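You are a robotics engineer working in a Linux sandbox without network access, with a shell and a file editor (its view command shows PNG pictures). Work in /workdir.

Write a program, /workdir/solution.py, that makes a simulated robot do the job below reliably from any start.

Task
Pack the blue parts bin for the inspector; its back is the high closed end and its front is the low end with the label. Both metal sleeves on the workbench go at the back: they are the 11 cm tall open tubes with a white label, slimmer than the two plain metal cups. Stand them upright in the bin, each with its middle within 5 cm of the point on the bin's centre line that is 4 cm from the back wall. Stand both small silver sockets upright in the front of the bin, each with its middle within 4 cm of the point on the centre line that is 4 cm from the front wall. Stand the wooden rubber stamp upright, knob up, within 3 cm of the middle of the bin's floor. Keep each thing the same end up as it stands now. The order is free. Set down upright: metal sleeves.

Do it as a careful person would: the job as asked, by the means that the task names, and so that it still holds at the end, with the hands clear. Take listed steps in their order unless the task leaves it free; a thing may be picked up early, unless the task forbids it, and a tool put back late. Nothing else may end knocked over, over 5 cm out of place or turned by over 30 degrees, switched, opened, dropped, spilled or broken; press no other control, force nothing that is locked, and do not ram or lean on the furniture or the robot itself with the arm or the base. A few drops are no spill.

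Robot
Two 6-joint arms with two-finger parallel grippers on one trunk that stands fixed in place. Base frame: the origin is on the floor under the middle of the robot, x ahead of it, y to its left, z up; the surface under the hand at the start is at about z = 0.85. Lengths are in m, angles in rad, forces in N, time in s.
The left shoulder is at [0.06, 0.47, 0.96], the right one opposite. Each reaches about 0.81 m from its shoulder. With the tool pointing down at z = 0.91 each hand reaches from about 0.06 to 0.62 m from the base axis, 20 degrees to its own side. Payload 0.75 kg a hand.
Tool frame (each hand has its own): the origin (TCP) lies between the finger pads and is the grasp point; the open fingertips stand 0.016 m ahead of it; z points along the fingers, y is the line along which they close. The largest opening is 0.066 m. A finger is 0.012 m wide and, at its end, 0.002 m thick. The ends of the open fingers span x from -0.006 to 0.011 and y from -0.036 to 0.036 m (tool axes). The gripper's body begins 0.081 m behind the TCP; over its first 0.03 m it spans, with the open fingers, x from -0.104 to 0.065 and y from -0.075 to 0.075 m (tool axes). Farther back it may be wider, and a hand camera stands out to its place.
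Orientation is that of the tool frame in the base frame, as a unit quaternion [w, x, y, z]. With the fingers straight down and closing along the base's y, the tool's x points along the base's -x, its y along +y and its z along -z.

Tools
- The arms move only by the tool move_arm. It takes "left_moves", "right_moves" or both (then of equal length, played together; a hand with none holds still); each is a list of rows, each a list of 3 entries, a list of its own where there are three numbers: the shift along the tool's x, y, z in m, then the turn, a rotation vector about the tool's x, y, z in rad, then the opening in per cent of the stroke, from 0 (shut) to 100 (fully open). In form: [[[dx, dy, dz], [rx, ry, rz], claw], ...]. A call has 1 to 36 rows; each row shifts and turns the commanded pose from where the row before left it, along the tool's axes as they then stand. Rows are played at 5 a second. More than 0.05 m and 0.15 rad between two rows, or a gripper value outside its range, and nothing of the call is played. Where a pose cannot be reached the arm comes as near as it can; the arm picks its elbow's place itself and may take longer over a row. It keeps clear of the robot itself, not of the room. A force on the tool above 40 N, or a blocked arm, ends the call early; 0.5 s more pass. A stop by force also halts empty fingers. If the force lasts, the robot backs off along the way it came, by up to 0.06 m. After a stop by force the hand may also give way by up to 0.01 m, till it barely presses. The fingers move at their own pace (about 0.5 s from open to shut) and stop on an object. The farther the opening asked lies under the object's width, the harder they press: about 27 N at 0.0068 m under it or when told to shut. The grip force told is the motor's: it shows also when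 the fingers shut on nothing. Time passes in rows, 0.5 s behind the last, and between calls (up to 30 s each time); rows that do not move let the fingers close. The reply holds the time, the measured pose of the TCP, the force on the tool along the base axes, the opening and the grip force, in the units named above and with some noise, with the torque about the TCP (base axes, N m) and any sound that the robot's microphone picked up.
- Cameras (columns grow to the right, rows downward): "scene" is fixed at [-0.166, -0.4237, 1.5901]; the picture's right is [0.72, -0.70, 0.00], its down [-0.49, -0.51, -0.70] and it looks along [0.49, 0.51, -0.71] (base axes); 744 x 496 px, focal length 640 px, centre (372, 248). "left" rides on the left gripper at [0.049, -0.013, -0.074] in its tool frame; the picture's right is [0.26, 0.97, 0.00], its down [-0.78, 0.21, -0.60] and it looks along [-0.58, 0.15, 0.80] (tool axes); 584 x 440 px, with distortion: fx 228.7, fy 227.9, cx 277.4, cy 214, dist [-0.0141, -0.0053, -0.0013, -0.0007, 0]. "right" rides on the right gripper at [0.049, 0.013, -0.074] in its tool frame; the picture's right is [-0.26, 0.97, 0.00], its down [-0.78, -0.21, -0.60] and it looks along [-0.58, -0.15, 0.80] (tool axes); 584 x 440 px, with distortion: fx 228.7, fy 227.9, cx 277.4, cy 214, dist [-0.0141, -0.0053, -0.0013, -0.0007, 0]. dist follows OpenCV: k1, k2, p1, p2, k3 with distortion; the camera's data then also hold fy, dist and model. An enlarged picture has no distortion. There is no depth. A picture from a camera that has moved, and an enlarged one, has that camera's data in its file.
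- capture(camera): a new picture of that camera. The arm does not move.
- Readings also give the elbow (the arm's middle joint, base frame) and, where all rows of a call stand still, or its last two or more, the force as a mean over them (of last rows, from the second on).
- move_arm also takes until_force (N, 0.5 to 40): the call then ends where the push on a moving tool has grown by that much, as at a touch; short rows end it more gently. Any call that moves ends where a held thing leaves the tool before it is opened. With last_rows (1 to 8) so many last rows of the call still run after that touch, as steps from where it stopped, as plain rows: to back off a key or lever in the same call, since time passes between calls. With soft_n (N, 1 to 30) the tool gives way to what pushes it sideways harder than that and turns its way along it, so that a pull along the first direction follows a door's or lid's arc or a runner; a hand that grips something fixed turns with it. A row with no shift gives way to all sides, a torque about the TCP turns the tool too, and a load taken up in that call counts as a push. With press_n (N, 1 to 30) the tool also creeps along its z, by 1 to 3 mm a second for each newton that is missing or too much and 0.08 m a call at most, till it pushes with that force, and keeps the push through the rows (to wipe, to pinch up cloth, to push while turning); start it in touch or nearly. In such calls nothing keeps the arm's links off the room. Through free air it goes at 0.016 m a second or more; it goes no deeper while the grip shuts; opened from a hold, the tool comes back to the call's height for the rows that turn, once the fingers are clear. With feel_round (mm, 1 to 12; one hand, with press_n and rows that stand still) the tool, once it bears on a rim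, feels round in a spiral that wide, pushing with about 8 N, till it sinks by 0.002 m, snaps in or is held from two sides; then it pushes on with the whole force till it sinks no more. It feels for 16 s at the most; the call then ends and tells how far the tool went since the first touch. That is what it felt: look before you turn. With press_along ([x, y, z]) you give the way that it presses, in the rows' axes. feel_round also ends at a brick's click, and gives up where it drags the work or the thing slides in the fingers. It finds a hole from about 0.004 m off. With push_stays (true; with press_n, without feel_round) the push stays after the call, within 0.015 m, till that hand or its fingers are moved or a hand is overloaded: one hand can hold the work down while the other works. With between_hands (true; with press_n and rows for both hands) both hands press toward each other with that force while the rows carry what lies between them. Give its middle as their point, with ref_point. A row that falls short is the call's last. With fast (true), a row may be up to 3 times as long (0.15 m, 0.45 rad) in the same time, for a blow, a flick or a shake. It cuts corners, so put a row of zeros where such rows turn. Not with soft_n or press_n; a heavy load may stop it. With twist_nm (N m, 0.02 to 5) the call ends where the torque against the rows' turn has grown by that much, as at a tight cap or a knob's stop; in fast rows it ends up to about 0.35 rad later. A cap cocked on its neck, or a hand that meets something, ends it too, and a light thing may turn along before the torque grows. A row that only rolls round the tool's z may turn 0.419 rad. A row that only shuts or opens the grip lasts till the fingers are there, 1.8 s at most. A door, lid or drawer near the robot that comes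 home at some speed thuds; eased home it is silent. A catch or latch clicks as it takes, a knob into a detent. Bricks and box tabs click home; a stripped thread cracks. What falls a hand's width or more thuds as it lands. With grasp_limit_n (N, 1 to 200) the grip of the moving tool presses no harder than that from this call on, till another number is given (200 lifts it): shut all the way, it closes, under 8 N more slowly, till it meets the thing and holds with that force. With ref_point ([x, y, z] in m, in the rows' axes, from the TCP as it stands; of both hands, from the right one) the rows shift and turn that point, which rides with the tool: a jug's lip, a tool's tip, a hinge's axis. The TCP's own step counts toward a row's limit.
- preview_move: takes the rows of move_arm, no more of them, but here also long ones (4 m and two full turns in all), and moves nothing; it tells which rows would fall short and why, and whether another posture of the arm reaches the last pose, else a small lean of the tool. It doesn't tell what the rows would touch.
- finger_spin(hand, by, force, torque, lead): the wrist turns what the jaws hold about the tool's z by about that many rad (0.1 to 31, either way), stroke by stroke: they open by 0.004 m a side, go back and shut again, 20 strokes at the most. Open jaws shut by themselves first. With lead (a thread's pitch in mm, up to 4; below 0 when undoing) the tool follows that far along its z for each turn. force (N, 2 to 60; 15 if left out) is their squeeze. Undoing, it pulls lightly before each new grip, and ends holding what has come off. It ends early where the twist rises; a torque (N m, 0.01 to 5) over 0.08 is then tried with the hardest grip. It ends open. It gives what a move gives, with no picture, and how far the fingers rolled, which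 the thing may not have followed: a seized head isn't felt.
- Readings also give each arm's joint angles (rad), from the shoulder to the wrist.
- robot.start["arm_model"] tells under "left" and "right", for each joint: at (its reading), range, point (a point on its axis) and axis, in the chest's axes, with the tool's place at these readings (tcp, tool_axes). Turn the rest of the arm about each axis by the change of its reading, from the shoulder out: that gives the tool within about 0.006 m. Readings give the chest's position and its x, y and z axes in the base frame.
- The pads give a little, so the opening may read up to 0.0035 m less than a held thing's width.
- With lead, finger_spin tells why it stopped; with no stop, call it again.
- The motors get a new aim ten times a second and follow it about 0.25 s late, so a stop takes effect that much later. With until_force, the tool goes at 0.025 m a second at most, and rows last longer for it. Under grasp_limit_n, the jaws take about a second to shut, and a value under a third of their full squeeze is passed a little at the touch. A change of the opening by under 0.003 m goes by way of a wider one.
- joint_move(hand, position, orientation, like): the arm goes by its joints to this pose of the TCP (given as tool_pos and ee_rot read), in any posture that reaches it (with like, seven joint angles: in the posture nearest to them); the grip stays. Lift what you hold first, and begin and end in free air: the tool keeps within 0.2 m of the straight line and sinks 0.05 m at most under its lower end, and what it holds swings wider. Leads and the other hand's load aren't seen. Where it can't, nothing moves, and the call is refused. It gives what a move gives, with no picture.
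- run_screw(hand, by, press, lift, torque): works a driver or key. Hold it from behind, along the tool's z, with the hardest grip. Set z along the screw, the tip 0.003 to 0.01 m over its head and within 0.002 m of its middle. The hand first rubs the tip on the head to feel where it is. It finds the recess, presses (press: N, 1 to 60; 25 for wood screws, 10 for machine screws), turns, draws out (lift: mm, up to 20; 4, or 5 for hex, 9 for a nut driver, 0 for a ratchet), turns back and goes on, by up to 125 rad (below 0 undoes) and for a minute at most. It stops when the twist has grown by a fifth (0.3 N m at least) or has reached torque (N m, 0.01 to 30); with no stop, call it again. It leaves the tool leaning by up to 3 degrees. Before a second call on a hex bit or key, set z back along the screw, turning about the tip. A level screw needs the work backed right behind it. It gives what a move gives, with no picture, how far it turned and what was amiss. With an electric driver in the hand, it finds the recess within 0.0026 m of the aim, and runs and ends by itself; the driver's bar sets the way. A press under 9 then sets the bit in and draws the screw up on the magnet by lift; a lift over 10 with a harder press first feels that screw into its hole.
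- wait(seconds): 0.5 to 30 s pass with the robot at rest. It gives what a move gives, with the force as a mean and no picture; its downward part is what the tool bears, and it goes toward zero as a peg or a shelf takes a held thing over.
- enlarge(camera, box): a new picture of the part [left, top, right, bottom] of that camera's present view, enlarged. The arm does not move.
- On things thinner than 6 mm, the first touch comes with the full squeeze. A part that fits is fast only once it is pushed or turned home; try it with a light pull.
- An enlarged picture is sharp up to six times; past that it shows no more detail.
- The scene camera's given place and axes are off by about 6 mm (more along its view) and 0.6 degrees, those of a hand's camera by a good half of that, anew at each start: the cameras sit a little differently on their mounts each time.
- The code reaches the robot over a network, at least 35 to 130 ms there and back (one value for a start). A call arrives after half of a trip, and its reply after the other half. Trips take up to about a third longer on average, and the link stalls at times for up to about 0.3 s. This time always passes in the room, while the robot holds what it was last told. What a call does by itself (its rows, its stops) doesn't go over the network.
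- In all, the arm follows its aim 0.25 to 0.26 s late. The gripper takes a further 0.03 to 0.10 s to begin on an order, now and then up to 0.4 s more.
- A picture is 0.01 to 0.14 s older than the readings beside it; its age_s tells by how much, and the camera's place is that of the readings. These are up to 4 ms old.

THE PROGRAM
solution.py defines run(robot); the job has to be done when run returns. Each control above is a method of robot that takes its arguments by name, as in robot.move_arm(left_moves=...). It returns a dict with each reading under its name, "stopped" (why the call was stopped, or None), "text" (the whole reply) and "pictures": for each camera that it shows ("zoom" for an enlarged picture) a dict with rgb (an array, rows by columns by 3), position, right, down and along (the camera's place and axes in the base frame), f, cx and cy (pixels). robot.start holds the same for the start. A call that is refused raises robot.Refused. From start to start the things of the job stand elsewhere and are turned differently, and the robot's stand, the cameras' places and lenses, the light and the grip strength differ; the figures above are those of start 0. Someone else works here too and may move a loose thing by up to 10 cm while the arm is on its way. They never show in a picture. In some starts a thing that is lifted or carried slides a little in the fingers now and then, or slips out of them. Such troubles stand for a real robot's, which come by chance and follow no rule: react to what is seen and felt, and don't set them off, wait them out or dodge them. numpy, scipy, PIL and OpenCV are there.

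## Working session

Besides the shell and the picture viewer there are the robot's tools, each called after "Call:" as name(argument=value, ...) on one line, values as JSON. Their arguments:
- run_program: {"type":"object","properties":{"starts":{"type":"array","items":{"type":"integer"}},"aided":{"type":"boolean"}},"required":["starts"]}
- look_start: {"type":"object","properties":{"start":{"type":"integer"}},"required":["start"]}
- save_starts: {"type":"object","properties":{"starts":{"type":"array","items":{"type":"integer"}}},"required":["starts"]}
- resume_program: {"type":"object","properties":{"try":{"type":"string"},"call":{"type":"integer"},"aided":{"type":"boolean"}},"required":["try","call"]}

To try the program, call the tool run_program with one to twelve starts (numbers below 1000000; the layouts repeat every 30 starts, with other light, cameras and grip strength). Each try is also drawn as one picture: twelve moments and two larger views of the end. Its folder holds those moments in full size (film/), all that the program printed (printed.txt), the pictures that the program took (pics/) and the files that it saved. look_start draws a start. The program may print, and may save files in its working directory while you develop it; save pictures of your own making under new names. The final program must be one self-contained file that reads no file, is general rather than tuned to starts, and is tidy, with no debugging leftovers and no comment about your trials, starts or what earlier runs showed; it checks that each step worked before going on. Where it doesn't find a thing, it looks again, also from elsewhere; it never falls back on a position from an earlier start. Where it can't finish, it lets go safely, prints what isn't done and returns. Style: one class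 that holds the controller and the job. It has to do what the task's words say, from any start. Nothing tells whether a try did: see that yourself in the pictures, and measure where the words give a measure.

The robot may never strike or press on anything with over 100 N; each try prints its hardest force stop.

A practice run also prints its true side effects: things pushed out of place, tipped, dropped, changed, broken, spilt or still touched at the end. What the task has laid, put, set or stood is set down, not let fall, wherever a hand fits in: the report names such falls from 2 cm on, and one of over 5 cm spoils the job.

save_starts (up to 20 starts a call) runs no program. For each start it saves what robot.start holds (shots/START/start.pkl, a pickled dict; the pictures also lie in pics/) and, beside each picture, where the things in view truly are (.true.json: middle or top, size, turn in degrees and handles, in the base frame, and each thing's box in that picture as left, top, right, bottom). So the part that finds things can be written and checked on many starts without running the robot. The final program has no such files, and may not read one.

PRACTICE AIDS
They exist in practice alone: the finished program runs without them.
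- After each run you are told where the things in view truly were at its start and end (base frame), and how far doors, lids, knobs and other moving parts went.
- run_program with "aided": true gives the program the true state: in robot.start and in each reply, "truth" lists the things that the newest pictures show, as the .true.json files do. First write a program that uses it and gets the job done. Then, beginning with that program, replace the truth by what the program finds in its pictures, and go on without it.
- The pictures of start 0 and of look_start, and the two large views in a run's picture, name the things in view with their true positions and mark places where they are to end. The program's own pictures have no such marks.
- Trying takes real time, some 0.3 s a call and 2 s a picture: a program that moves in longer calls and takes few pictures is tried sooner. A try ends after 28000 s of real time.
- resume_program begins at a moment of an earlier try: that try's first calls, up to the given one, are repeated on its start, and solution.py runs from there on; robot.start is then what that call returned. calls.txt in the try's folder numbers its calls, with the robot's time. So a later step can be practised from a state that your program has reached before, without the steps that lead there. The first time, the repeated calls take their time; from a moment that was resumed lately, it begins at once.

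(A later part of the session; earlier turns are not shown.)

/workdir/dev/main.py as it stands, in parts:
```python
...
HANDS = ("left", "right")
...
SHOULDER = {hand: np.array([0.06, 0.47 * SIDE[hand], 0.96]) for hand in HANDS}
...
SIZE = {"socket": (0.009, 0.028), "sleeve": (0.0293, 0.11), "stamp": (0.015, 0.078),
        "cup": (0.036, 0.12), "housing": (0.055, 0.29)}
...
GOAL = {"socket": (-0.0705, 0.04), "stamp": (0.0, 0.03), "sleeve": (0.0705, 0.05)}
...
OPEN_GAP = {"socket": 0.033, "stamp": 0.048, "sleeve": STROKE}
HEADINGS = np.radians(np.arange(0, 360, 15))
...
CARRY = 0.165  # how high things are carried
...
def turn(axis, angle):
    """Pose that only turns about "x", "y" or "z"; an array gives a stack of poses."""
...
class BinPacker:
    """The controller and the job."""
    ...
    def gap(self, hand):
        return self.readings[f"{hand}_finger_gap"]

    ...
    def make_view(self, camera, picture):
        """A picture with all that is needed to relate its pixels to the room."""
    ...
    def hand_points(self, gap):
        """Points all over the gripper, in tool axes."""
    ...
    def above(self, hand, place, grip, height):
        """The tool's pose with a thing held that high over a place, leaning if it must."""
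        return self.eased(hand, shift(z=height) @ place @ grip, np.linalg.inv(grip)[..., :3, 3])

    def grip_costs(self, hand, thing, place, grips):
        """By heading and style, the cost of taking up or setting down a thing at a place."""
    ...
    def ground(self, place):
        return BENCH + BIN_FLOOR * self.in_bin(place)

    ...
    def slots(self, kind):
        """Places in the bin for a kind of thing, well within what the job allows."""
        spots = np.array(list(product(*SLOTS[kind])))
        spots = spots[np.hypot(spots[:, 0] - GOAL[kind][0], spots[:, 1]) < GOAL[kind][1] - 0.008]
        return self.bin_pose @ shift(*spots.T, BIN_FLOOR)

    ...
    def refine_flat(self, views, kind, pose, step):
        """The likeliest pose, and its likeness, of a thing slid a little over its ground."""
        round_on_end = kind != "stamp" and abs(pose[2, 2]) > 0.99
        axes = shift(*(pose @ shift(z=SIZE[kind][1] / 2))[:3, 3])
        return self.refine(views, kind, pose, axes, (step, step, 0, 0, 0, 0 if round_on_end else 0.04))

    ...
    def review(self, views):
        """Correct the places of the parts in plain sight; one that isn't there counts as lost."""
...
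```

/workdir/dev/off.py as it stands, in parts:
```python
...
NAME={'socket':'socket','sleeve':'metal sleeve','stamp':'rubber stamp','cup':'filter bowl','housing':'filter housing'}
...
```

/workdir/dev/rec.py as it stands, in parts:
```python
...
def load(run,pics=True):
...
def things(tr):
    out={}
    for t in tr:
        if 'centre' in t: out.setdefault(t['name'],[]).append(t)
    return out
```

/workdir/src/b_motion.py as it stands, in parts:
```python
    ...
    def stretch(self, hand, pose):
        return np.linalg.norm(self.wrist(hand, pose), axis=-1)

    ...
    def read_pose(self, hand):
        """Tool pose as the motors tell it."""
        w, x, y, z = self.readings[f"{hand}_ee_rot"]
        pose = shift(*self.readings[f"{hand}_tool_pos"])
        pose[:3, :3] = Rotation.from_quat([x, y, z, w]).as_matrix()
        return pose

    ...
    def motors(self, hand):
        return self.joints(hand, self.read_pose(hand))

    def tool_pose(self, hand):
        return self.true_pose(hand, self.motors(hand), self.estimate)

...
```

View /workdir/start0/pics/000_scene.png

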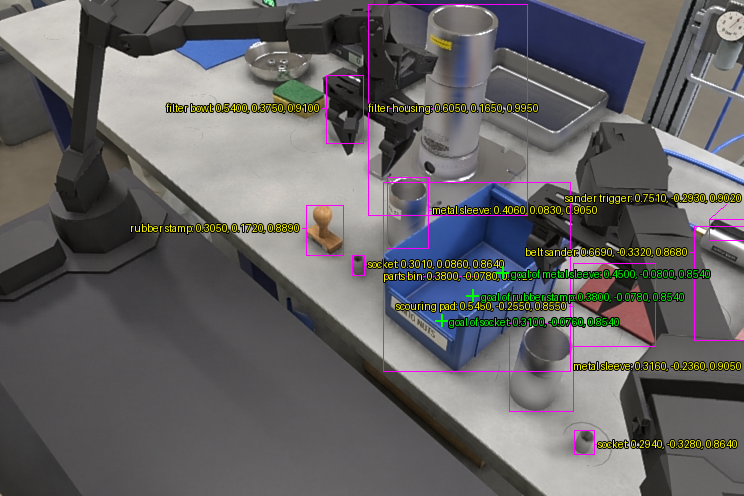

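```bash
cd /workdir && ls runs/013_start3 runs/013_start4 && cat runs/013_start3/log.txt | cut -c1-260 | head -60; cat runs/013_start4/log.txt | grep -v "stops so far" | cut -c1-260 | head -120
```

```text
runs/013_start3:
calls.pkl
calls.txt
film
film.png
log.txt
main_used.txt
pics
printed.txt
solution.py
state_44.pkl
state_64.pkl
state_67.pkl
state_69.pkl

runs/013_start4:
calls.pkl
calls.txt
film
film.png
log.txt
main_used.txt
pics
printed.txt
solution.py
state_126.pkl
state_165.pkl
state_207.pkl
state_227.pkl
state_234.pkl
state_254.pkl
state_261.pkl
state_306.pkl
state_44.pkl
state_87.pkl
[44 t71] survey 20 63 44 70 76 69 72 60 77 79 89 68 67 72 75 72 79 91 88 bin (415,-100,1)
[44 t71] accept True housing(642,164,995) err(-7,-1,0) T0 20 0.51 0.33 0.26 0.24 0.20
[44 t71] accept True sleeve(412,23,905) err(1,-2,0) T0 20 0.68 0.64 0.41 0.36 0.28
[44 t71] accept True sleeve(487,-310,905) err(-0,0,0) T0 20 0.68 0.64 0.41 0.36 0.28
[44 t71] accept True cup(585,376,910) err(1,1,-0) T0 20 0.56 0.42 0.40 0.34 0.26
[44 t71] accept True cup(697,392,910) err(113,17,-0) T0 20 0.56 0.42 0.40 0.34 0.26
[44 t71] accept True stamp(294,122,889) err(2,0,0) T0 20 0.69 0.20 0.11 0.10 0.09
[44 t71] accept True socket(321,44,864) err(1,1,0) T0 20 0.70 0.62 0.39 0.37 0.31
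[44 t71] accept True socket(323,-394,864) err(1,-1,0) T0 20 0.70 0.62 0.39 0.37 0.31
[44 t71] PLAN socket right cost 13.5 pitch 5 to bin(-66,7) up 1
[46 t93]  review 0.64 stamp(293,120,889) err(0,-2,0) T0 | 0.72 socket(321,44,864) err(1,1,0) T0
[48 t96]  lower True 0.105 (0,0,1)(-1,0,0) [-3.3, -6.6, 1.9]
[49 t96]  review 0.69 stamp(294,119,889) err(1,-3,0) T0 | 0.76 socket(322,42,864) err(1,-0,0) T0
[51 t99]  lower True 0.058 (0,-1,-1)(0,1,1) [-12.2, -24.3, -3.8]
[52 t99]  review 0.62 stamp(293,120,889) err(1,-2,0) T0 | 0.66 socket(321,40,864) err(1,-2,0) T0
[56 t104]  lower True 0 (-1,0,1)(1,2,0)(1,0,1)(0,-1,-3) [-12.1, -25.2, -1.0]
[57 t106]  gap 0 -> 15.9 [-12.1, -25.2, -1.0] foot 0 tilt 0
[62 t112]  lift True (-2,-2,-15)(0,-2,-3)(0,0,-1)(0,1,1)(-1,-1,-2)
[64 t115]  in hand (-1,-0,-0) 0 deg socket(349,-89,1019) err(1,-1,0) T1
[64 t115]  bin True 0.69 [24] (-0,-1,-7)
[64 t115]  review 
[64 t115] ** no plan socket True
[64 t115] ** put failed socket
[65 t118]  lift True (-1,1,-5)
[67 t119]  in hand (-1,1,0) 0 deg socket(349,-92,1029) err(1,0,-0) T1
[67 t119]  bin True 0.82 [33] (0,0,1)
[67 t119]  review 
[67 t119] ** no plan socket True
[67 t119] ** put failed socket
[67 t119]  lift True 
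[69 t122]  in hand (1,-3,4) 4 deg socket(348,-95,1033) tilt3 err(-1,-3,4) T1
[69 t122]  bin True 0.84 [33] (0,-0,1)
[69 t122]  review 
[69 t122] ** no plan socket True
[69 t122] ** put failed socket
[69 t122]  lift True 
Traceback (most recent call last):
  File "/workdir/dev/harness.py", line 78, in run
    try: b.run()
         ~~~~~^^
  File "/workdir/dev/main.py", line 1294, in run
    self.pack()
    ~~~~~~~~~^^
  File "/workdir/dev/main.py", line 1287, in pack
    while self.step():
          ~~~~~~~~~^^
  File "/workdir/dev/harness.py", line 69, in step
    def step(s): s.snap(); return super().step()
                                  ~~~~~~~~~~~~^^
  File "/workdir/dev/main.py", line 1277, in step
    self.transfer(thing, move)
    ~~~~~~~~~~~~~^^^^^^^^^^^^^
  File "/workdir/dev/main.py", line 1247, in transfer
    raise RuntimeError("cannot put")
RuntimeError: cannot put
[44 t69] survey 20 62 71 83 66 63 72 58 82 82 94 86 72 76 78 77 82 85 80 87 bin (378,-101,7)
[44 t69] accept True housing(611,163,995) err(-0,-2,0) T0 20 0.52 0.29 0.26 0.25 0.23
[44 t69] accept True sleeve(394,65,905) err(-0,0,0) T0 20 0.72 0.67 0.41 0.34 0.27
[44 t69] accept True sleeve(442,-321,905) err(-1,-1,0) T0 20 0.72 0.67 0.41 0.34 0.27
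[44 t69] accept True cup(546,376,910) err(2,1,-0) T0 20 0.56 0.44 0.31 0.28 0.28
[44 t69] accept True cup(654,389,910) err(109,14,-0) T0 20 0.56 0.44 0.31 0.28 0.28
[44 t69] accept True stamp(372,314,889) err(2,0,0) T0 20 0.63 0.16 0.14 0.14 0.14
[44 t69] accept True socket(292,-317,864) err(-1,-0,0) T0 20 0.72 0.58 0.27 0.26 0.26
[44 t69] accept True socket(272,-2,864) err(1,1,0) T0 20 0.72 0.58 0.27 0.26 0.26
[44 t69] PLAN socket right cost 14.2 pitch -20 to (360,-300) up 1
[46 t92]  review 0.44 socket(271,1,864) err(0,4,0) T0
[48 t95]  lower True 0.105 (2,-1,2)(0,0,-1) [-5.2, -14.9, -3.0]
[49 t95]  review 0.60 socket(270,-2,864) err(-0,0,0) T0
[51 t98]  lower True 0.058 (0,0,-1)(0,0,2) [2.1, 6.0, 7.3]
[52 t98]  review 0.68 socket(270,-4,864) err(-1,-1,0) T0
[56 t103]  lower True 0 (1,-1,-2)(1,0,2)(1,0,0)(1,-1,-1) [-8.5, -21.4, 0.8]
[57 t104]  gap 0 -> 14.7 [-8.5, -21.4, 0.8] foot 0 tilt 0
[62 t111]  lift True (-1,-1,-7)(-2,-1,-11)(1,1,1)(-2,0,0)(-1,0,0)
[64 t114]  in hand (1,-1,0) 0 deg socket(362,-298,1022) err(-2,-4,-2) T1
[64 t114]  review 0.80 sleeve(439,-322,905) err(-4,-1,0) T0 | 0.78 socket(292,-318,864) err(-1,-2,0) T0
[64 t114] replan socket right cost 21.2 pitch -20 to (360,-300) up 1
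[66 t118]  in hand (0,-0,0) 0 deg socket(361,-299,1023) err(-1,-4,-1) T1
[66 t118]  review 0.71 sleeve(438,-321,905) err(-5,-0,0) T0 | 0.83 socket(292,-319,864) err(-1,-2,0) T0
[66 t118] replan socket right cost 21.2 pitch -20 to (360,-300) up 1
[68 t121]  in hand (0,0,0) 0 deg socket(361,-298,1024) err(-0,-3,-1) T1
[68 t121]  review 
[68 t121] replan socket right cost 21.2 pitch -20 to (360,-300) up 1
[74 t132]  lower True 0.035 (0,0,0)(0,1,3)(0,1,1)(0,1,0)(0,0,-1) [0.7, 2.6, 6.6]
[75 t132]  in hand (0,0,-0) 0 deg socket(360,-300,898) err(-1,-1,-1) T1
[79 t136]  lower True -0.002 (0,0,-1)(0,0,0)(0,0,0)(0,1,2) [0.0, 2.3, 13.0]
[81 t138]  gap 33 -> 31.6 [-5.1, -1.3, 11.6] foot 1 tilt 1
[84 t142]  lift True (-1,0,-7)(0,0,-2)(-1,1,0)
[85 t142]  review 0.80 sleeve(443,-323,905) err(0,-3,0) T0 | 0.78 socket(359,-300,864) err(-0,-2,0) T0
[87 t145]  lift True (0,0,0)(-1,-1,0)
[87 t145] PLAN socket right cost 1.2 pitch -4 to bin(-56,14) up 1
[90 t149]  review 0.66 socket(356,-299,864) err(-4,-1,0) T0
[92 t151]  lower True 0.105 (0,0,3)(0,1,0) [1.3, 0.8, 6.5]
[93 t151]  review 0.78 socket(358,-300,864) err(-2,-2,0) T0
[95 t154]  lower True 0.058 (0,1,1)(1,-1,0) [2.1, 2.2, 6.7]
[96 t154]  review 0.80 socket(358,-300,864) err(-1,-2,0) T0
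[100 t159]  lower True 0 (1,0,0)(-1,1,0)(-1,0,0)(1,0,-1) [1.8, 3.0, 7.4]
[101 t161]  gap 0 -> 16.2 [1.8, 3.0, 7.4] foot 0 tilt 0
[106 t167]  lift True (-2,-3,-6)(-1,1,-2)(-1,0,-1)(0,-1,-1)(-1,-1,-1)
[108 t170]  in hand (1,-0,-0) 0 deg socket(322,-91,1033) err(-2,-0,-0) T0
[108 t170]  bin True 0.74 [26] (-0,-0,5)
[108 t170]  review 
[108 t170] replan socket right cost 0.7 pitch -4 to bin(-56,14) up 1
[113 t178]  lower True 0.035 (-1,1,3)(0,1,0)(1,0,0)(1,0,0)(-1,-1,0) [2.0, 3.3, 6.1]
[114 t178]  in hand (-1,0,0) 0 deg socket(321,-89,903) err(-0,0,0) T0
[118 t182]  lower True -0.002 (0,0,0)(-1,0,0)(1,-1,0)(2,0,2) [7.0, 7.4, 14.9]
[120 t184]  gap 33 -> 33.5 [0.4, 1.3, 7.9] foot 4 tilt 0
[123 t188]  lift True (-2,-2,-10)(-1,0,-5)(0,0,0)
[124 t188]  review 0.70 socket(323,-89,868) err(0,-1,0) T0
[126 t190]  lift True (0,-1,-1)(0,0,-1)
[126 t190] PLAN socket right cost 0.7 pitch -9 to bin(-56,-21) up 1
[129 t200]  review 0.76 socket(291,-318,864) err(-3,-1,0) T0
[131 t202]  lower True 0.105 (0,-1,2)(0,0,0) [2.0, 0.6, 7.1]
[132 t202]  review 0.70 socket(292,-317,864) err(-2,-0,0) T0
[134 t205]  lower True 0.058 (1,1,0)(-1,1,0) [2.1, 0.6, 6.9]
[135 t205]  review 0.71 socket(291,-317,864) err(-2,0,0) T0
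[139 t210]  lower True 0 (0,0,-1)(0,1,0)(0,0,0)(0,0,0) [2.5, 1.6, 6.8]
[140 t212]  gap 0 -> 16.7 [2.5, 1.6, 6.8] foot 0 tilt 0
[145 t218]  lift True (-2,-1,-4)(-1,-1,-2)(0,0,-1)(-1,-1,1)(0,0,-1)
[147 t220]  in hand (-0,0,-0) 0 deg socket(320,-126,1033) err(-2,0,0) T0
[147 t220]  bin True 0.85 [29] (-1,-1,-9)
[147 t220]  review 0.74 socket(323,-88,868) err(-0,-0,0) T0
[147 t220] replan socket right cost 0.6 pitch -9 to bin(-56,-21) up 1
[152 t228]  lower True 0.035 (1,1,2)(1,0,-1)(1,0,1)(1,1,0)(0,1,0) [2.2, 2.6, 6.2]
[153 t228]  in hand (-0,-1,0) 0 deg socket(321,-123,903) err(0,-1,0) T0
[157 t232]  lower True -0.002 (0,0,1)(-1,1,0)(-1,0,0)(0,0,2) [2.5, 4.8, 11.7]
[159 t234]  gap 33 -> 32.4 [-1.3, -3.2, 7.5] foot 4 tilt 0
[162 t238]  lift True (-2,0,-8)(-1,0,-5)(-1,0,0)
[163 t238]  review 0.72 socket(320,-122,868) err(-0,1,0) T0 | 0.77 socket(323,-88,868) err(0,-0,0) T0
[165 t241]  lift True (0,0,-1)(0,0,0)
[165 t241] PLAN stamp left cost 13.0 pitch -4 to (300,90) up 1
[168 t249]  review 0.68 stamp(373,315,889) err(2,2,0) T0
[170 t252]  lower True 0.105 (2,-2,3)(1,-1,0) [1.9, -1.3, 8.1]
[171 t252]  review 0.66 stamp(373,315,889) err(3,2,0) T0
[173 t254]  lower True 0.058 (0,-2,1)(0,0,0) [2.3, -1.4, 7.5]
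[174 t254]  review 0.65 stamp(373,315,889) err(2,2,0) T0
[178 t260]  lower True 0 (0,0,0)(-1,0,0)(1,-1,0)(0,-1,0) [3.9, -1.2, 6.7]
[179 t261]  gap 0 -> 24.2 [3.9, -1.2, 6.7] foot 0 tilt 0
[184 t267]  lift True (-3,2,-8)(-1,1,-3)(0,0,-1)(-1,0,0)(-1,1,-1)
[186 t270]  in hand (-1,-4,1) 6 deg stamp(299,91,1058) tilt6 err(1,0,2) T0
[186 t270]  review 0.68 socket(322,-122,868) err(1,1,0) T0
[186 t270] replan stamp left cost 23.0 pitch 2 to (300,90) up 1
[191 t279]  lower True 0.035 (0,-1,3)(1,-2,0)(0,-1,2)(0,0,1)(-1,1,0) [2.0, -4.4, 6.1]
[192 t279]  in hand (1,0,-0) 2 deg stamp(299,92,924) err(1,1,1) T5
[199 t286]  lower True -0.002 (1,0,1)(1,0,0)(0,0,0)(0,-2,4)(0,-2,3)(0,-2,3)(0,-2,3) [3.4, -9.2, 17.2]
[201 t289]  gap 48 -> 48.3 [0.9, -2.2, 8.0] foot 0 tilt 4
[204 t292]  lift True (-2,1,-9)(0,1,-5)(0,0,-2)
[205 t292]  review 0.75 sleeve(395,64,905) err(1,1,0) T0 | 0.66 stamp(299,90,889) err(2,1,0) T0
[207 t295]  lift True (0,-1,0)(-1,0,0)
[207 t295] PLAN stamp right cost 4.7 pitch 12 to bin(-8,0) up 1
[210 t306]  review 0.84 sleeve(396,64,905) err(2,0,0) T0 | 0.75 stamp(297,89,889) err(0,0,0) T0
[212 t309]  lower True 0.105 (1,1,1)(1,0,2) [-4.0, -10.9, 0.3]
[213 t309]  review 0.83 sleeve(393,63,905) err(-1,-0,0) T0 | 0.78 stamp(297,89,889) err(-0,-0,0) T0
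[215 t311]  lower True 0.058 (0,0,0)(0,0,-2) [-7.4, -18.0, -2.3]
[216 t311]  review 0.75 stamp(296,89,889) err(-1,-0,0) T0
[220 t316]  lower True 0 (0,-1,0)(0,0,0)(2,1,3)(0,1,-1) [-2.4, -8.1, 1.0]
[221 t318]  gap 0 -> 23.7 [-2.4, -8.1, 1.0] foot 0 tilt 0
[222 t319]  gap 48 -> 47.4 [0.7, 2.0, 4.9] foot 0 tilt 0
[222 t319] ** take failed stamp
[227 t326]  lift True (0,-2,-17)(-1,-1,-6)(-1,0,-1)(-1,0,2)(1,-2,0)
[234 t342]  review 0.72 sleeve(394,65,905) err(-0,2,0) T0
[234 t342] accept True stamp(298,90,889) err(2,1,0) T0 3 0.69 0.15 0.12 0.00 0.00
[234 t342] ** find_again True stamp(298,90,889) err(2,1,0) T0
[234 t342] PLAN stamp right cost 4.5 pitch 12 to bin(-8,0) up 1
[237 t354]  review 0.84 sleeve(396,63,905) err(2,0,0) T0 | 0.75 stamp(298,90,889) err(2,1,0) T0
[239 t356]  lower True 0.105 (1,0,0)(0,1,0) [-10.3, -26.1, -9.5]
[240 t356]  review 0.81 sleeve(394,64,905) err(-1,1,0) T0 | 0.77 stamp(297,89,889) err(1,-0,0) T0
[242 t359]  lower True 0.058 (0,0,1)(1,-1,-1) [-11.0, -26.2, -6.1]
[243 t359]  review 0.74 stamp(296,89,889) err(-0,-0,0) T0
[247 t364]  lower True 0 (0,0,1)(0,1,0)(0,-1,0)(0,-1,-4) [-11.5, -26.0, -3.3]
[248 t365]  gap 0 -> 23.3 [-11.5, -26.0, -3.3] foot 0 tilt 0
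[249 t367]  gap 48 -> 48.1 [6.1, 17.2, 8.8] foot 0 tilt 0
[249 t367] ** take failed stamp
[254 t373]  lift True (0,-2,-13)(1,0,2)(0,-1,-5)(0,0,3)(0,0,-1)
[261 t389]  review 0.72 sleeve(394,65,905) err(-0,2,0) T0
[261 t389] accept True stamp(298,90,889) err(1,0,0) T0 3 0.71 0.16 0.09 0.00 0.00
```

```bash
cd /workdir && cat > dev/t20.py <<'E'
from off import *
def state(run,n):
    L=load(run,False); b=BinPacker.__new__(BinPacker); b.__dict__.update(pickle.load(open(f'{run}/state_{n}.pkl','rb')))
    b.readings=[r for _,_,r in L[:n+1] if 'time' in r][-1]; return b
if __name__=='__main__':
    b=state('runs/013_start3',64)
    t=[t for t in b.parts if not t.found][0]; grip=np.linalg.inv(t.pose)@b.tool_pose('right'); print(grip*1e3)
    g=(turn('z',HEADINGS[:,None])@grip)
    for s in b.slots('socket')[::3]:
        way=np.array([b.above('right',s,g[:,0],h) for h in (0,.06,.11,CARRY)])
        lean=np.arccos(np.clip((way[...,:3,2]*(s@g[:,0])[:,:3,2]).sum(-1),-1,1))
        pts=b.hand_points(OPEN_GAP['socket']); h=way[0,:,2,:3]@pts.T+way[0,:,2,3:]-b.ground(s)
        print(np.round(h.min(1)*1e3,1)[:3],b.grip_costs('right',t,s,g).min())
E
python dev/t20.py; grep -v "stops so far" runs/013_start5/log.txt | cut -c1-220 | grep -A28 "PLAN stamp" | head -80
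```

```text
[[ 711.6 -697.8   81.7   -2.8]
 [-698.6 -715.1  -22.3    2.3]
 [  74.   -41.2 -996.4   17.8]
 [   0.     0.     0.  1000. ]]
[0.3 0.3 0.3] inf
[0.3 0.3 0.3] inf
[0.3 0.3 0.3] inf
[0.3 0.3 0.3] inf
[0.3 0.3 0.3] inf
[0.3 0.3 0.3] inf
[0.3 0.3 0.3] inf
[0.3 0.3 0.3] inf
[0.3 0.3 0.3] inf
[121 t185] PLAN stamp left cost 12.0 pitch -4 to (300,30) up 1
[124 t193]  review 0.61 stamp(392,224,889) err(-2,0,0) T0
[126 t196]  lower True 0.105 (2,-1,4)(0,-1,0) [3.2, -1.6, 6.7]
[127 t196]  review 0.61 stamp(392,224,889) err(-2,1,0) T0
[129 t199]  lower True 0.058 (-1,-1,1)(0,0,0) [3.0, -2.3, 7.3]
[130 t199]  review 0.64 stamp(392,224,889) err(-1,1,0) T0
[134 t204]  lower True 0 (0,1,0)(-1,0,1)(-1,0,0)(-1,0,-1) [1.5, -0.2, 5.5]
[135 t205]  gap 0 -> 24.4 [1.5, -0.2, 5.5] foot 0 tilt 0
[140 t212]  lift True (-2,2,-10)(0,1,-2)(0,0,-2)(0,-1,0)(0,1,1)
[142 t214]  in hand (-1,-1,-1) 3 deg stamp(299,33,1058) tilt3 err(-1,-1,-0) T1
[142 t214]  review 0.72 sleeve(424,49,905) err(-2,-0,0) T0
[142 t214] replan stamp left cost 22.0 pitch -2 to (300,30) up 1
[147 t223]  lower True 0.035 (0,-1,4)(0,0,-6)(1,1,-6)(0,0,1)(-1,0,4) [4.6, -7.3, 6.2]
[148 t223]  in hand (1,0,0) 0 deg stamp(299,31,928) err(-2,-0,-1) T2
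[152 t228]  lower True -0.002 (0,-2,5)(0,0,1)(0,0,1)(0,-1,2) [7.9, -14.2, 13.0]
[154 t231]  gap 48 -> 48.3 [6.2, -10.8, 5.7] foot 0 tilt 3
[157 t235]  lift True (-1,1,-4)(-1,1,-1)(1,0,1)
[158 t235]  review 0.72 sleeve(424,49,905) err(-3,0,0) T0 | 0.63 stamp(301,29,889) err(1,-1,0) T0
[160 t238]  lift True (0,1,0)(-1,0,7)
[160 t238] PLAN stamp right cost 1.4 pitch 0 to bin(-8,11) up 1
[163 t246]  review 0.76 sleeve(426,50,905) err(-1,1,0) T0 | 0.77 stamp(301,30,889) err(1,0,0) T0
[165 t249]  lower True 0.105 (0,2,4)(-2,-2,-1) [-3.5, -5.7, 0.4]
[166 t249]  review 0.75 stamp(300,30,889) err(0,-0,0) T0
[168 t252]  lower True 0.058 (0,-1,-3)(1,1,0) [-12.6, -24.9, -6.7]
[169 t252]  review 0.70 stamp(300,29,889) err(0,-0,0) T0
[173 t257]  lower True 0 (1,0,3)(0,0,0)(0,1,2)(-1,-1,-3) [3.8, 9.2, 5.6]
[174 t258]  gap 0 -> 23.9 [3.8, 9.2, 5.6] foot 0 tilt 0
[175 t260]  gap 48 -> 48.0 [9.7, 22.2, 11.8] foot 0 tilt 0
[175 t260] ** take failed stamp
[180 t267]  lift True (0,-3,-9)(-1,-1,-9)(0,0,-1)(0,0,-1)(-1,-1,0)
[187 t279]  review 0.67 sleeve(423,50,905) err(-4,1,0) T0
[187 t279] accept True stamp(300,28,889) err(0,-3,0) T0 3 0.59 0.24 0.18 0.00 0.00
[187 t279] ** find_again True stamp(300,28,889) err(0,-3,0) T0
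[187 t279] PLAN stamp right cost 1.4 pitch 0 to bin(-8,11) up 1
[190 t289]  review 0.75 sleeve(427,51,905) err(-0,2,0) T0 | 0.77 stamp(300,31,889) err(0,0,0) T0
[192 t292]  lower True 0.105 (0,0,1)(-1,1,3) [2.5, 6.0, 8.8]
[193 t292]  review 0.74 stamp(300,30,889) err(0,-1,0) T0
[195 t295]  lower True 0.058 (0,0,-2)(1,0,-1) [0.5, 1.2, 4.1]
[196 t295]  review 0.68 stamp(299,30,889) err(-1,-1,0) T0
[200 t300]  lower True 0 (0,0,2)(1,0,0)(1,1,1)(0,0,-1) [3.1, 7.0, 6.0]
[201 t301]  gap 0 -> 24.0 [3.1, 7.0, 6.0] foot 0 tilt 0
[206 t308]  lift True (-1,-2,-5)(-1,0,-8)(-1,0,-9)(1,1,-1)(0,0,0)
[208 t310]  in hand (-3,2,3) 6 deg stamp(358,-128,1053) tilt7 err(-1,1,3) T1
[208 t310]  bin True 0.85 [36] (0,0,-0)
[208 t310]  review 0.87 socket(408,-102,868) err(1,-1,0) T0
[208 t310] replan stamp right cost 0.8 pitch 5 to bin(-8,0) up 1
[213 t318]  lower True 0.035 (0,-1,-3)(-1,-2,-1)(-1,-1,5)(0,0,7)(1,0,2) [1.9, 3.0, 6.4]
[214 t318]  in hand (0,-0,-0) 3 deg stamp(358,-124,930) err(-0,0,3) T6
[221 t325]  lower True -0.002 (1,0,0)(0,0,0)(0,2,3)(2,3,6)(2,1,4)(2,1,4)(1,0,4) [-4.8, -6.4, 14.9]
[223 t328]  gap 48 -> 48.0 [6.3, 7.9, 12.1] foot 4 tilt 0
[226 t332]  lift True (-1,-2,-7)(-1,0,-6)(0,0,-2)
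[227 t332]  review 0.74 stamp(357,-128,893) err(-0,-2,0) T0 | 0.88 socket(407,-102,868) err(0,-1,0) T0
[229 t334]  lift True (0,0,-1)(0,-1,2)
Traceback (most recent call last):
  File "/workdir/dev/harness.py", line 78, in run
    try: b.run()
         ~~~~~^^
  File "/workdir/dev/main.py", line 1294, in run
    self.pack()
    ~~~~~~~~~^^
  File "/workdir/dev/main.py", line 1287, in pack
    while self.step():
```

```bash
cd /workdir && cat > dev/t21.py <<'E'
from off import *
# shoulder torque / lever in the last steps before opening or closing
def lift_force(b,h):
    p=b.read_pose(h)[:3,3]-SHOULDER[h]; q=b.motors(h); ax=np.array([np.sin(q[0]),-np.cos(q[0]),0])
    return (np.cross(p,b.readings[h+'_wrist_force'])+b.readings[h+'_ft_torque'])@ax
for run in sorted(g for a in sys.argv[1:] for g in glob.glob('runs/%s*'%a)):
    L=load(run,False); b=BinPacker(SimpleNamespace(start=L[0][2])); H=[]; op={'left':100,'right':100}
    for i,(n,kw,r) in enumerate(L):
        if n!='move_arm': continue
        h='left' if 'left_moves' in kw else 'right'; b.readings=r; t=b.read_pose(h); T=things(r.get('truth',[]))
        C=[(k,c) for k in GOAL for c in T.get(NAME[k],[])]
        if not C: continue
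        k,c=min(C,key=lambda kc:np.linalg.norm(kc[1]['centre']-t[:3,3]))
        o=kw[h+'_moves'][-1][2]
        if op[h]==0 and o>0: print(run[5:],i,k[:2],h[0],'%.2f'%b.stretch(h,t),' '.join(H[-11:]))
        op[h]=o; H.append('%.0f:%.1f'%(1e3*(c['foot_top_z'][0]-.85),lift_force(b,h)))
E
python dev/t21.py 012 013
```

```text
012_start0 79 so l 0.58 129:-3.8 104:2.0 64:3.1 37:-2.3 17:-3.5 14:3.3 5:3.2 4:-1.5 4:3.2 4:1.6 4:11.2
012_start0 117 so r 0.49 164:-1.9 169:-2.3 154:2.7 132:2.7 107:2.1 69:2.5 38:2.1 23:1.9 12:2.5 5:2.1 4:2.3
012_start0 180 st l 0.58 122:2.2 91:-2.2 58:1.5 31:-4.2 18:1.5 8:0.2 4:0.1 4:11.0 4:7.3 4:5.5 4:7.1
012_start0 219 sl r 0.48 156:-3.3 150:0.4 147:0.0 133:-0.1 107:-0.1 73:-0.9 45:2.0 25:2.6 14:2.7 5:2.0 4:4.1
012_start0 256 sl r 0.55 167:-1.6 162:-4.0 145:-4.1 130:0.2 103:1.8 68:2.2 36:1.1 21:1.4 10:0.7 4:1.1 4:0.3
012_start1 81 so l 0.43 127:0.7 98:2.1 60:2.2 28:2.3 14:2.3 3:2.1 0:6.2 0:8.8 0:9.4 0:8.2 0:7.4
012_start1 119 so l 0.58 167:-3.2 168:-4.1 151:-3.6 133:-3.2 101:-3.2 71:0.5 36:-2.9 24:3.7 11:1.3 7:2.8 4:5.7
012_start1 157 so r 0.50 165:-2.5 170:-2.5 152:2.7 130:1.5 96:0.6 73:1.1 43:3.0 24:2.9 12:3.1 4:2.4 4:3.6
012_start1 195 st l 0.57 165:-3.3 166:-4.5 147:-3.4 133:1.2 100:-1.2 68:-1.9 40:3.7 24:3.9 14:3.5 6:3.3 4:7.0
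012_start1 232 sl l 0.57 166:-5.0 161:-5.2 146:-4.4 130:2.1 98:-4.0 69:4.0 38:3.7 22:-3.2 14:3.3 5:3.0 4:3.8
012_start1 273 sl r 0.52 134:2.7 89:0.8 61:0.0 37:0.2 23:-0.4 18:2.0 13:2.0 4:3.7 4:5.8 4:5.9 4:7.0
012_start2 78 so r 0.47 133:0.6 106:1.7 72:2.0 40:2.1 20:-1.3 11:2.3 4:3.3 4:7.2 4:7.8 4:7.5 4:9.1
012_start2 106 sl r 0.50 0:1.3 0:1.5 0:1.4 0:1.9 13:-1.9 39:-1.8 70:-1.9 97:-1.9 152:-1.5 154:-1.5 0:-1.2
012_start2 193 st l 0.57 166:-3.5 167:-4.2 148:-3.4 131:-3.3 102:-2.9 69:-3.6 41:3.6 26:3.7 11:3.2 8:3.6 4:8.6
012_start2 230 sl l 0.58 164:-4.3 157:-4.4 144:-4.3 130:-1.1 101:3.4 64:-5.2 40:1.5 21:-2.2 18:2.8 6:-0.6 4:2.1
012_start2 276 sl r 0.54 155:-1.7 142:1.8 125:-3.5 100:-3.6 70:0.6 33:1.6 24:1.3 7:1.7 5:1.0 4:4.6 4:5.7
012_start3 78 so l 0.44 145:1.1 134:1.4 101:2.4 70:2.8 36:3.1 14:-0.0 11:0.2 10:0.5 6:2.8 6:1.6 1:0.3
012_start3 116 so r 0.48 163:-2.5 155:0.6 147:0.6 132:0.7 107:0.8 77:2.3 42:2.8 24:1.8 14:2.8 5:3.0 4:5.7
012_start3 141 so r 0.50 0:1.5 0:1.4 0:1.6 0:1.5 0:1.5 0:1.2 10:-2.4 24:-2.5 55:-2.1 -5:1.0 -5:-1.8
012_start3 248 sl r 0.50 42:1.9 13:1.8 4:0.0 -2:1.9 -2:2.4 -1:-0.4 -1:-2.8 -1:-2.5 -1:-2.4 -1:-2.3 -1:-2.2
012_start3 334 sl r 0.52 155:-4.3 145:-5.0 148:-2.9 135:-0.9 93:0.3 67:-0.0 42:0.3 28:0.8 18:2.7 8:2.3 4:2.8
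012_start3 372 sl r 0.56 158:-3.2 144:-3.6 129:-3.8 101:-4.2 69:2.2 38:2.7 16:1.0 5:0.8 4:2.1 4:1.1 4:-2.6
013_start2 76 so r 0.46 160:0.0 157:-1.4 139:2.1 106:1.7 71:2.0 41:1.9 27:1.8 15:2.2 8:1.9 4:1.9 4:2.9
013_start2 114 so r 0.45 169:-1.8 154:2.2 134:1.9 103:2.0 68:2.3 39:2.1 23:2.2 12:1.9 6:2.2 4:6.9 4:3.8
013_start2 140 st l 0.50 0:2.7 0:2.8 0:2.0 0:2.7 0:2.7 0:1.8 6:-3.8 37:-4.0 69:-4.0 110:-3.5 165:-3.6
013_start2 165 sl l 0.43 0:2.5 0:2.5 0:2.6 0:2.5 0:2.4 7:-3.1 37:-3.5 69:-3.4 109:-2.9 165:-3.1 167:-3.9
013_start4 81 so r 0.31 161:0.3 149:0.2 134:1.5 102:1.8 66:1.9 35:1.9 20:1.9 10:2.0 2:1.6 1:4.0 1:3.1
013_start4 120 so r 0.47 168:-2.2 155:2.4 134:2.6 104:2.5 69:2.5 39:2.6 24:2.7 13:2.5 6:2.3 4:7.2 4:3.7
013_start4 159 so r 0.47 169:-1.7 154:2.0 133:2.2 105:2.1 69:2.0 39:2.4 24:2.5 13:2.4 6:2.5 4:5.0 4:3.0
013_start4 201 st l 0.48 99:2.3 63:2.7 32:2.4 17:2.7 6:2.7 0:4.2 0:7.3 0:8.4 0:8.6 0:8.6 0:3.6
013_start4 222 st r 0.58 0:-1.7 0:-4.2 0:-1.1 0:0.4 0:4.1 0:-1.2 0:-1.6 0:-4.0 0:1.7 0:0.3 0:2.9
013_start4 249 st r 0.58 0:-0.8 0:-3.8 0:-3.9 0:-4.2 0:3.2 0:-4.0 0:-2.3 0:1.0 0:0.7 0:-3.9 0:6.1
013_start4 301 st r 0.54 12:-2.5 5:2.6 4:5.9 4:8.3 4:8.2 4:9.3 4:12.3 4:13.0 4:15.3 4:13.4 4:2.3
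013_start5 76 so r 0.48 155:1.5 150:0.9 134:0.4 112:1.9 78:2.9 42:3.0 26:2.7 15:3.1 7:3.3 4:3.5 4:0.3
013_start5 115 so r 0.50 153:2.7 133:3.0 102:2.4 67:2.3 38:2.6 22:2.6 11:3.1 10:2.2 4:3.7 3:8.3 3:4.4
013_start5 154 st l 0.52 169:-3.9 152:2.4 124:2.1 94:1.5 66:1.7 39:2.9 25:2.9 10:2.3 3:2.9 0:7.1 0:3.2
013_start5 175 st r 0.57 0:-1.5 0:-4.2 0:1.3 0:0.8 0:-4.3 0:-3.5 0:3.5 0:2.8 0:3.6 0:3.3 0:7.7
013_start5 223 st r 0.45 103:1.9 69:2.8 35:2.6 17:2.7 7:2.8 4:4.6 4:6.6 4:6.4 4:8.5 4:6.7 4:5.7
013_start6 76 so r 0.47 159:0.3 149:0.1 135:0.1 105:1.4 77:2.0 41:2.1 24:2.0 14:2.3 7:2.0 4:4.9 4:2.5
013_start6 115 so r 0.44 169:-1.9 155:2.1 133:2.0 107:2.0 71:2.3 40:2.3 21:2.2 13:2.4 4:2.5 4:5.1 4:3.2
013_start6 190 sl r 0.50 0:2.9 0:4.3 0:7.0 0:6.0 0:7.5 0:1.8 9:-2.3 38:-2.7 67:-2.4 109:-1.8 163:-2.2
013_start6 228 st r 0.51 95:1.0 61:0.7 42:2.4 22:2.5 10:2.7 4:3.2 4:5.2 4:8.3 4:9.4 4:5.8 4:4.1
013_start7 82 so l 0.33 161:0.5 148:0.5 136:1.4 100:2.3 66:2.4 35:2.5 20:2.5 9:2.3 2:2.4 0:2.7 0:1.8
013_start7 122 so l 0.57 156:-3.8 138:2.9 106:-0.3 72:-1.9 43:-2.6 32:3.3 27:-0.5 14:3.3 10:2.9 3:5.2 3:-3.0
013_start7 164 so r 0.46 112:2.7 76:2.4 44:2.4 14:0.4 9:0.5 6:1.1 5:2.1 4:3.1 4:1.9 4:4.2 4:0.1
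013_start7 220 so r 0.45 156:2.9 135:2.4 105:2.7 70:2.6 39:3.4 20:0.8 17:0.2 12:3.1 8:1.5 4:2.2 4:4.5
013_start7 266 st l 0.58 165:-3.6 148:3.0 127:0.2 96:1.0 69:-0.7 38:0.5 21:2.8 11:-0.9 5:-2.2 4:0.9 4:-3.9
```

```bash
cd /workdir && grep -v "stops so far" runs/013_start6/log.txt | cut -c1-220 | sed -n '/^\[17[0-9]/,/^\[19[0-9]/p' | head -12; cat > dev/t22.py <<'E'
from off import *
from t21 import lift_force
E
cat > dev/t22.py <<'E'
from off import *
def lift_force(b,h):
    p=b.read_pose(h)[:3,3]-SHOULDER[h]; q=b.motors(h); ax=np.array([np.sin(q[0]),-np.cos(q[0]),0])
    return (np.cross(p,b.readings[h+'_wrist_force'])+b.readings[h+'_ft_torque'])@ax
for run in sorted(glob.glob('runs/00[789]*')+glob.glob('runs/01*')):
    L=load(run,False); b=BinPacker(SimpleNamespace(start=L[0][2])); H={h:[0] for h in HANDS}; F=[]
    for i,(n,kw,r) in enumerate(L):
        if n!='move_arm': continue
        b.readings=r
        for h in HANDS:
            if b.read_pose(h)[2,3]>1.0: H[h].append(lift_force(b,h)); F.append(np.linalg.norm(r[h+'_wrist_force']))
    print(run[5:],' '.join('%.1f/%.1f'%(min(H[h]),max(H[h])) for h in HANDS),'F%.0f'%max(F),end=' | ')
E
python dev/t22.py; python - <<'E'
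import sys; sys.path.insert(0,'/workdir/dev')
from off import *
ims=[]
for run,calls in (('013_start5',(142,208,214)),('013_start4',(186,108)),('012_start1',(220,))):
    L=load('/workdir/runs/'+run)
    for c in calls:
        while not L[c][2]['pictures']: c+=1
        ims.append(list(L[c][2]['pictures'].values())[0]['rgb'][...,::-1])
cv2.imwrite('/workdir/dev/a.jpg',np.vstack([np.hstack(ims[:3]),np.hstack(ims[3:])]))
E
```

```text
[173 t250]  lower True 0.035 (0,-1,0)(-1,1,2)(0,1,2)(1,-1,0)(1,1,-1) [0.1, -1.0, 7.2]
[174 t250]  in hand (1,-1,-0) 1 deg stamp(332,-419,923) err(-3,1,4) T4
[183 t258]  lower True -0.002 (0,-1,1)(1,1,1)(3,1,3)(3,1,2)(2,1,2)(1,1,1)(1,1,5)(1,1,5)(1,0,3) [-2.8, 1.9, 29.5]
[184 t260] ** put failed stamp
[189 t266]  lift True (-1,1,-4)(-2,-1,-1)(0,-2,-2)(-1,-1,1)(-1,-1,0)
[193 t274]  review 0.80 sleeve(373,-366,905) err(-6,1,0) T0
007_start30 -2.7/0.7 -2.3/0.6 F24 | 007_start33 -3.2/0.5 -2.5/0.4 F28 | 007_start34 -3.8/0.8 -3.3/0.8 F27 | 007_start36 -2.6/1.9 -2.4/0.1 F29 | 007_start37 -3.9/0.4 -3.1/0.9 F27 | 007_start41 -3.2/0.5 -3.4/0.8 F23 | 007_start47 -3.2/0.4 -3.3/0.7 F26 | 007_start48 -3.7/0.6 -2.5/0.6 F26 | 007_start51 -3.3/2.6 -2.2/1.0 F33 | 007_start54 -2.8/0.3 -2.7/0.6 F25 | 007_start56 -2.3/0.5 -1.6/0.6 F24 | 007_start59 -3.5/0.3 -3.0/0.6 F29 | 008_start33 -3.7/0.3 -4.4/2.2 F29 | 008_start34 -3.0/0.2 -3.5/2.3 F27 | 008_start48 -3.5/0.3 -4.1/2.2 F26 | 008_start51 -2.4/2.1 -4.0/2.4 F32 | 009_start34 -2.4/0.0 -0.2/2.3 F27 | 009_start36 -1.1/1.9 -3.5/2.1 F29 | 009_start37 -0.6/0.4 -4.4/2.8 F22 | 009_start47 -1.8/0.0 -1.6/2.4 F19 | 009_start51 -1.0/2.1 -3.7/2.2 F32 | 009_start59 -2.7/0.4 -4.6/2.9 F28 | 010_start0 -4.7/4.0 -4.4/3.3 F33 | 010_start1 -7.1/3.8 -4.7/2.4 F35 | 010_start2 -7.0/4.0 -3.4/2.0 F35 | 010_start3 -4.0/3.0 -5.2/3.8 F33 |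 011_start0 -5.1/3.9 -4.2/2.8 F32 | 011_start2 -6.2/3.9 -2.8/2.8 F34 | 011_start3 -6.1/4.0 -3.9/3.2 F34 | 012_start0 -4.8/3.8 -4.6/2.7 F34 | 012_start1 -5.5/4.0 -4.6/2.7 F32 | 012_start2 -5.4/3.4 -4.4/1.8 F35 | 012_start3 -4.3/3.3 -5.0/2.7 F31 | 013_start2 -3.9/2.7 -3.5/2.9 F32 | 013_start3 -2.6/1.0 -2.9/1.0 F26 | 013_start4 -3.8/2.5 -4.2/2.8 F30 | 013_start5 -4.5/2.6 -4.6/4.2 F32 | 013_start6 -3.7/0.4 -3.7/2.7 F27 | 013_start7 -5.3/3.0 -3.7/3.3 F31 | 
```

View /workdir/dev/a.jpg

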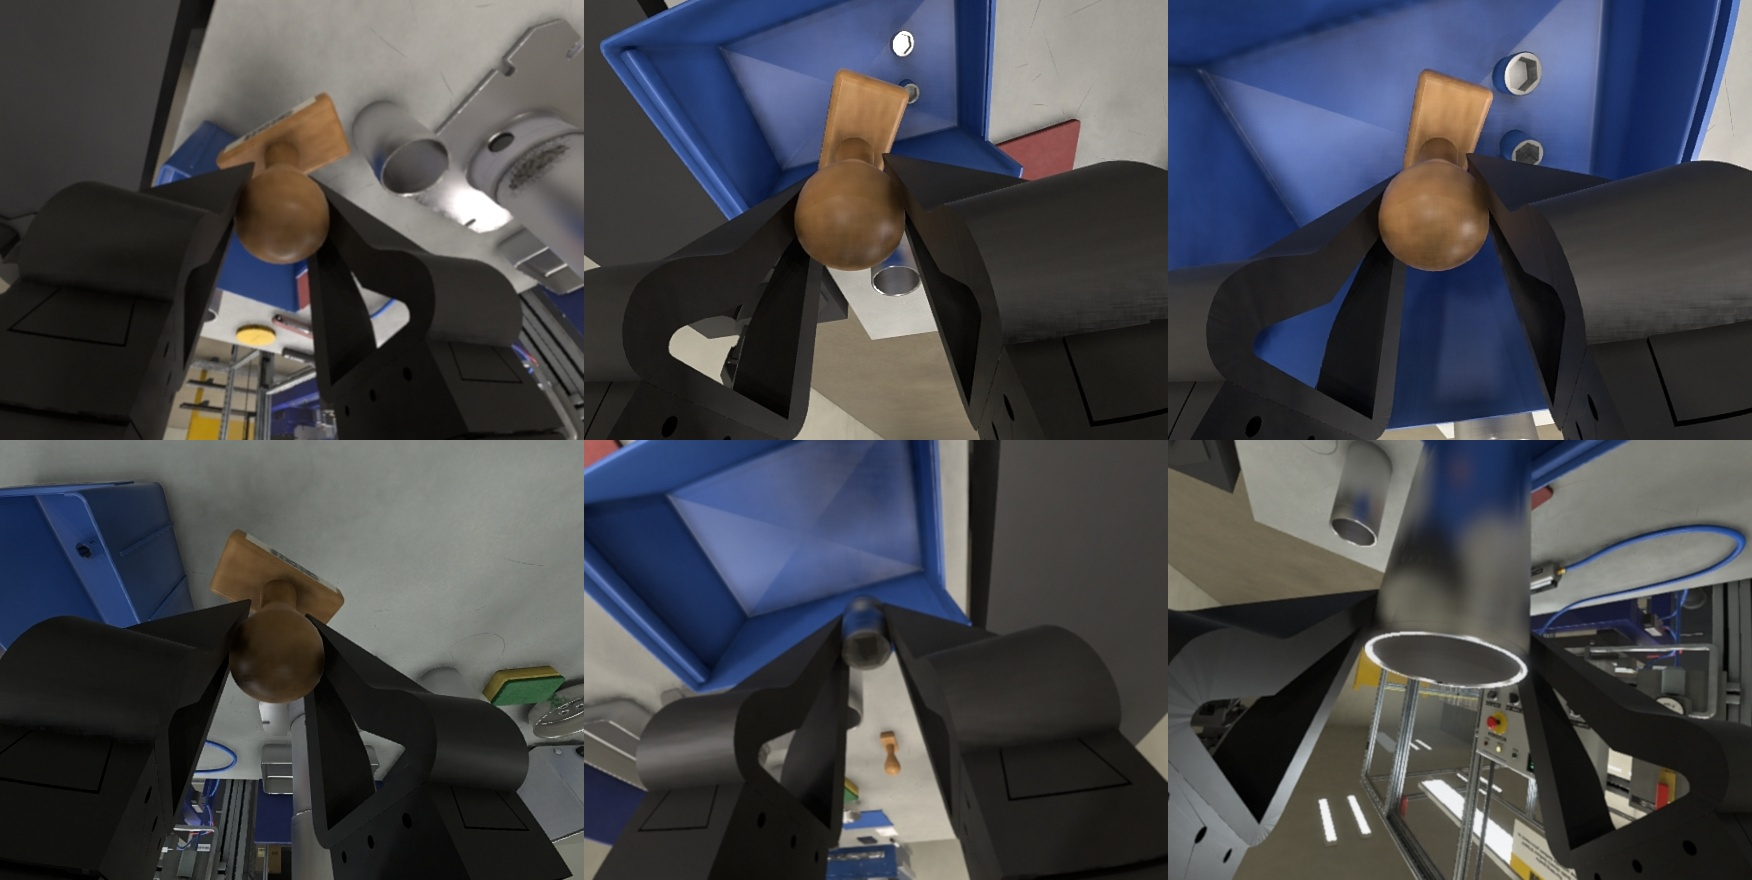

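```bash
cd /workdir && cat > dev/inhand.py <<'E'
from off import *
import main
def samples(run):
    """in-hand views with the pose believed at the grip and the true change since"""
    L=load(run); S=sorted(int(f.split('_')[-1][:-4]) for f in glob.glob(run+'/state_*.pkl')); out=[]
    b=None; op={'left':100,'right':100}; held=None; TT={}
    for i,(n,kw,r) in enumerate(L):
        TT.update(things(r.get('truth',[])))
        if b is not None:
            if n=='move_arm':
                b.readings=r; h='left' if 'left_moves' in kw else 'right'; o=kw[h+'_moves'][-1][2]
                if o==0 and op[h]>0:
                    tool=b.tool_pose(h); t=min(b.parts,key=lambda t:np.linalg.norm((t.pose-tool)[:2,3])); held=(t.kind,np.linalg.inv(t.pose)@tool)
                    c=min(TT[NAME[t.kind]],key=lambda c:np.linalg.norm(c['centre']-tool[:3,3])); rel0=(c['centre']-tool[:3,3])@tool[:3,:3]; t.found=False
                if o>0: held=None
                op[h]=o
            elif n=='capture' and kw['camera'] in HANDS:
                v=b.make_view(kw['camera'],r['pictures'][kw['camera']])
                if held is None: b.review([v])
                elif b.gap(h)>.008:
                    tool=b.tool_pose(h); c=min(TT[NAME[held[0]]],key=lambda c:np.linalg.norm(c['centre']-tool[:3,3]))
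                    out.append(SimpleNamespace(b=b,view=v,kind=held[0],grip=held[1],tool=tool,hand=h,name='%s:%d'%(run[5:],i),slide=tool[:3,:3]@((c['centre']-tool[:3,3])@tool[:3,:3]-rel0),tilt=c['tilt'],gap=b.gap(h)))
        if i in S and held is None:
            b=BinPacker.__new__(BinPacker); b.__dict__.update(pickle.load(open(f'{run}/state_{i}.pkl','rb'))); b.readings=[q for _,_,q in L[:i+1] if 'time' in q][-1]
    return out
if __name__=='__main__':
    X=[s for a in sys.argv[1:] for run in sorted(glob.glob('runs/%s*'%a)) for s in samples(run)]
    pickle.dump(X,open('/tmp/inhand.pkl','wb'))
    for s in X:
        if s.kind=='stamp': print(s.name,s.kind,np.round(s.slide*1e3),s.tilt,'gap %.1f'%(s.gap*1e3))
E
python dev/inhand.py 012 013 && cat > dev/t23.py <<'E'
from off import *
import main
X=[s for s in pickle.load(open('/tmp/inhand.pkl','rb')) if s.kind=='stamp' and np.linalg.norm(s.slide)<.005]
def score(p):
    main.SIZE['stamp']=(p[0],.078); main.KNOB_HEIGHT=p[1]; main.STAMP_BASE=tuple(p[2:5])
    return np.mean([s.b.refine_flat([s.view],'stamp',s.tool@np.linalg.inv(s.grip),.001)[1] for s in X])
p=np.array([.015,.062,.031,.0147,.0145]); best=score(p); print(len(X),best)
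for it in range(4):
    for k in range(5):
        for d in (.001,-.001) if it<2 else (.0004,-.0004):
            q=p.copy(); q[k]+=d; s=score(q)
            if s>best: p,best=q,s; break
    print(p*1e3,best)
E
python dev/t23.py
```

```text
012_start0:144 stamp [ -0.  -3. -10.] 12 gap 29.7
012_start0:150 stamp [ -3.  -1. -10.] 2 gap 29.7
012_start0:166 stamp [ -1.  -4. -10.] 14 gap 29.9
012_start0:172 stamp [ -2.  -2. -10.] 4 gap 29.6
012_start1:184 stamp [ 0. -2.  1.] 8 gap 30.0
012_start1:190 stamp [ 1. -1. -0.] 1 gap 30.0
012_start2:182 stamp [ 0. -1. -1.] 9 gap 30.0
012_start2:188 stamp [ 1. -1.  0.] 1 gap 30.0
012_start3:228 stamp [  2.  -3. -13.] 3 gap 28.5
012_start3:230 stamp [13. 12. -8.] 45 gap 27.4
012_start3:232 stamp [15. 11. -8.] 46 gap 27.4
012_start3:238 stamp [15. 12. -8.] 46 gap 27.3
013_start4:186 stamp [-2. -4. -0.] 0 gap 24.2
013_start4:192 stamp [-1. -4. -1.] 5 gap 24.2
013_start4:283 stamp [-13.  -0.   0.] 3 gap 24.1
013_start4:289 stamp [-13.  -1.  -0.] 4 gap 24.1
013_start5:142 stamp [-1. -0. -0.] 1 gap 24.4
013_start5:148 stamp [-0. -0.  0.] 2 gap 24.4
013_start5:208 stamp [ 1. -0.  0.] 1 gap 24.0
013_start5:214 stamp [ 0.  0. -0.] 6 gap 24.0
013_start6:142 stamp [3. 1. 1.] 1 gap 24.1
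013_start6:148 stamp [2. 1. 0.] 2 gap 24.1
013_start6:160 stamp [1. 0. 1.] 4 gap 24.1
013_start6:166 stamp [2. 0. 1.] 3 gap 24.1
013_start6:168 stamp [ 1. -4. -0.] 4 gap 24.0
013_start6:174 stamp [-1. -3.  0.] 4 gap 24.0
013_start6:213 stamp [-0.  3. -0.] 1 gap 24.2
013_start6:219 stamp [ 0.  2. -0.] 2 gap 24.2
013_start7:254 stamp [ 0.  1. -1.] 13 gap 24.8
013_start7:260 stamp [-0.  1.  1.] 4 gap 24.8
20 0.6364237354814894
[15.  61.  30.  14.7 14.5] 0.6504256865382507
[16.  60.  31.  14.7 15.5] 0.6947198681466457
[16.  59.6 30.6 14.7 15.1] 0.6976628932696026
[16.4 59.6 30.6 14.7 15.1] 0.6999617078502585
```

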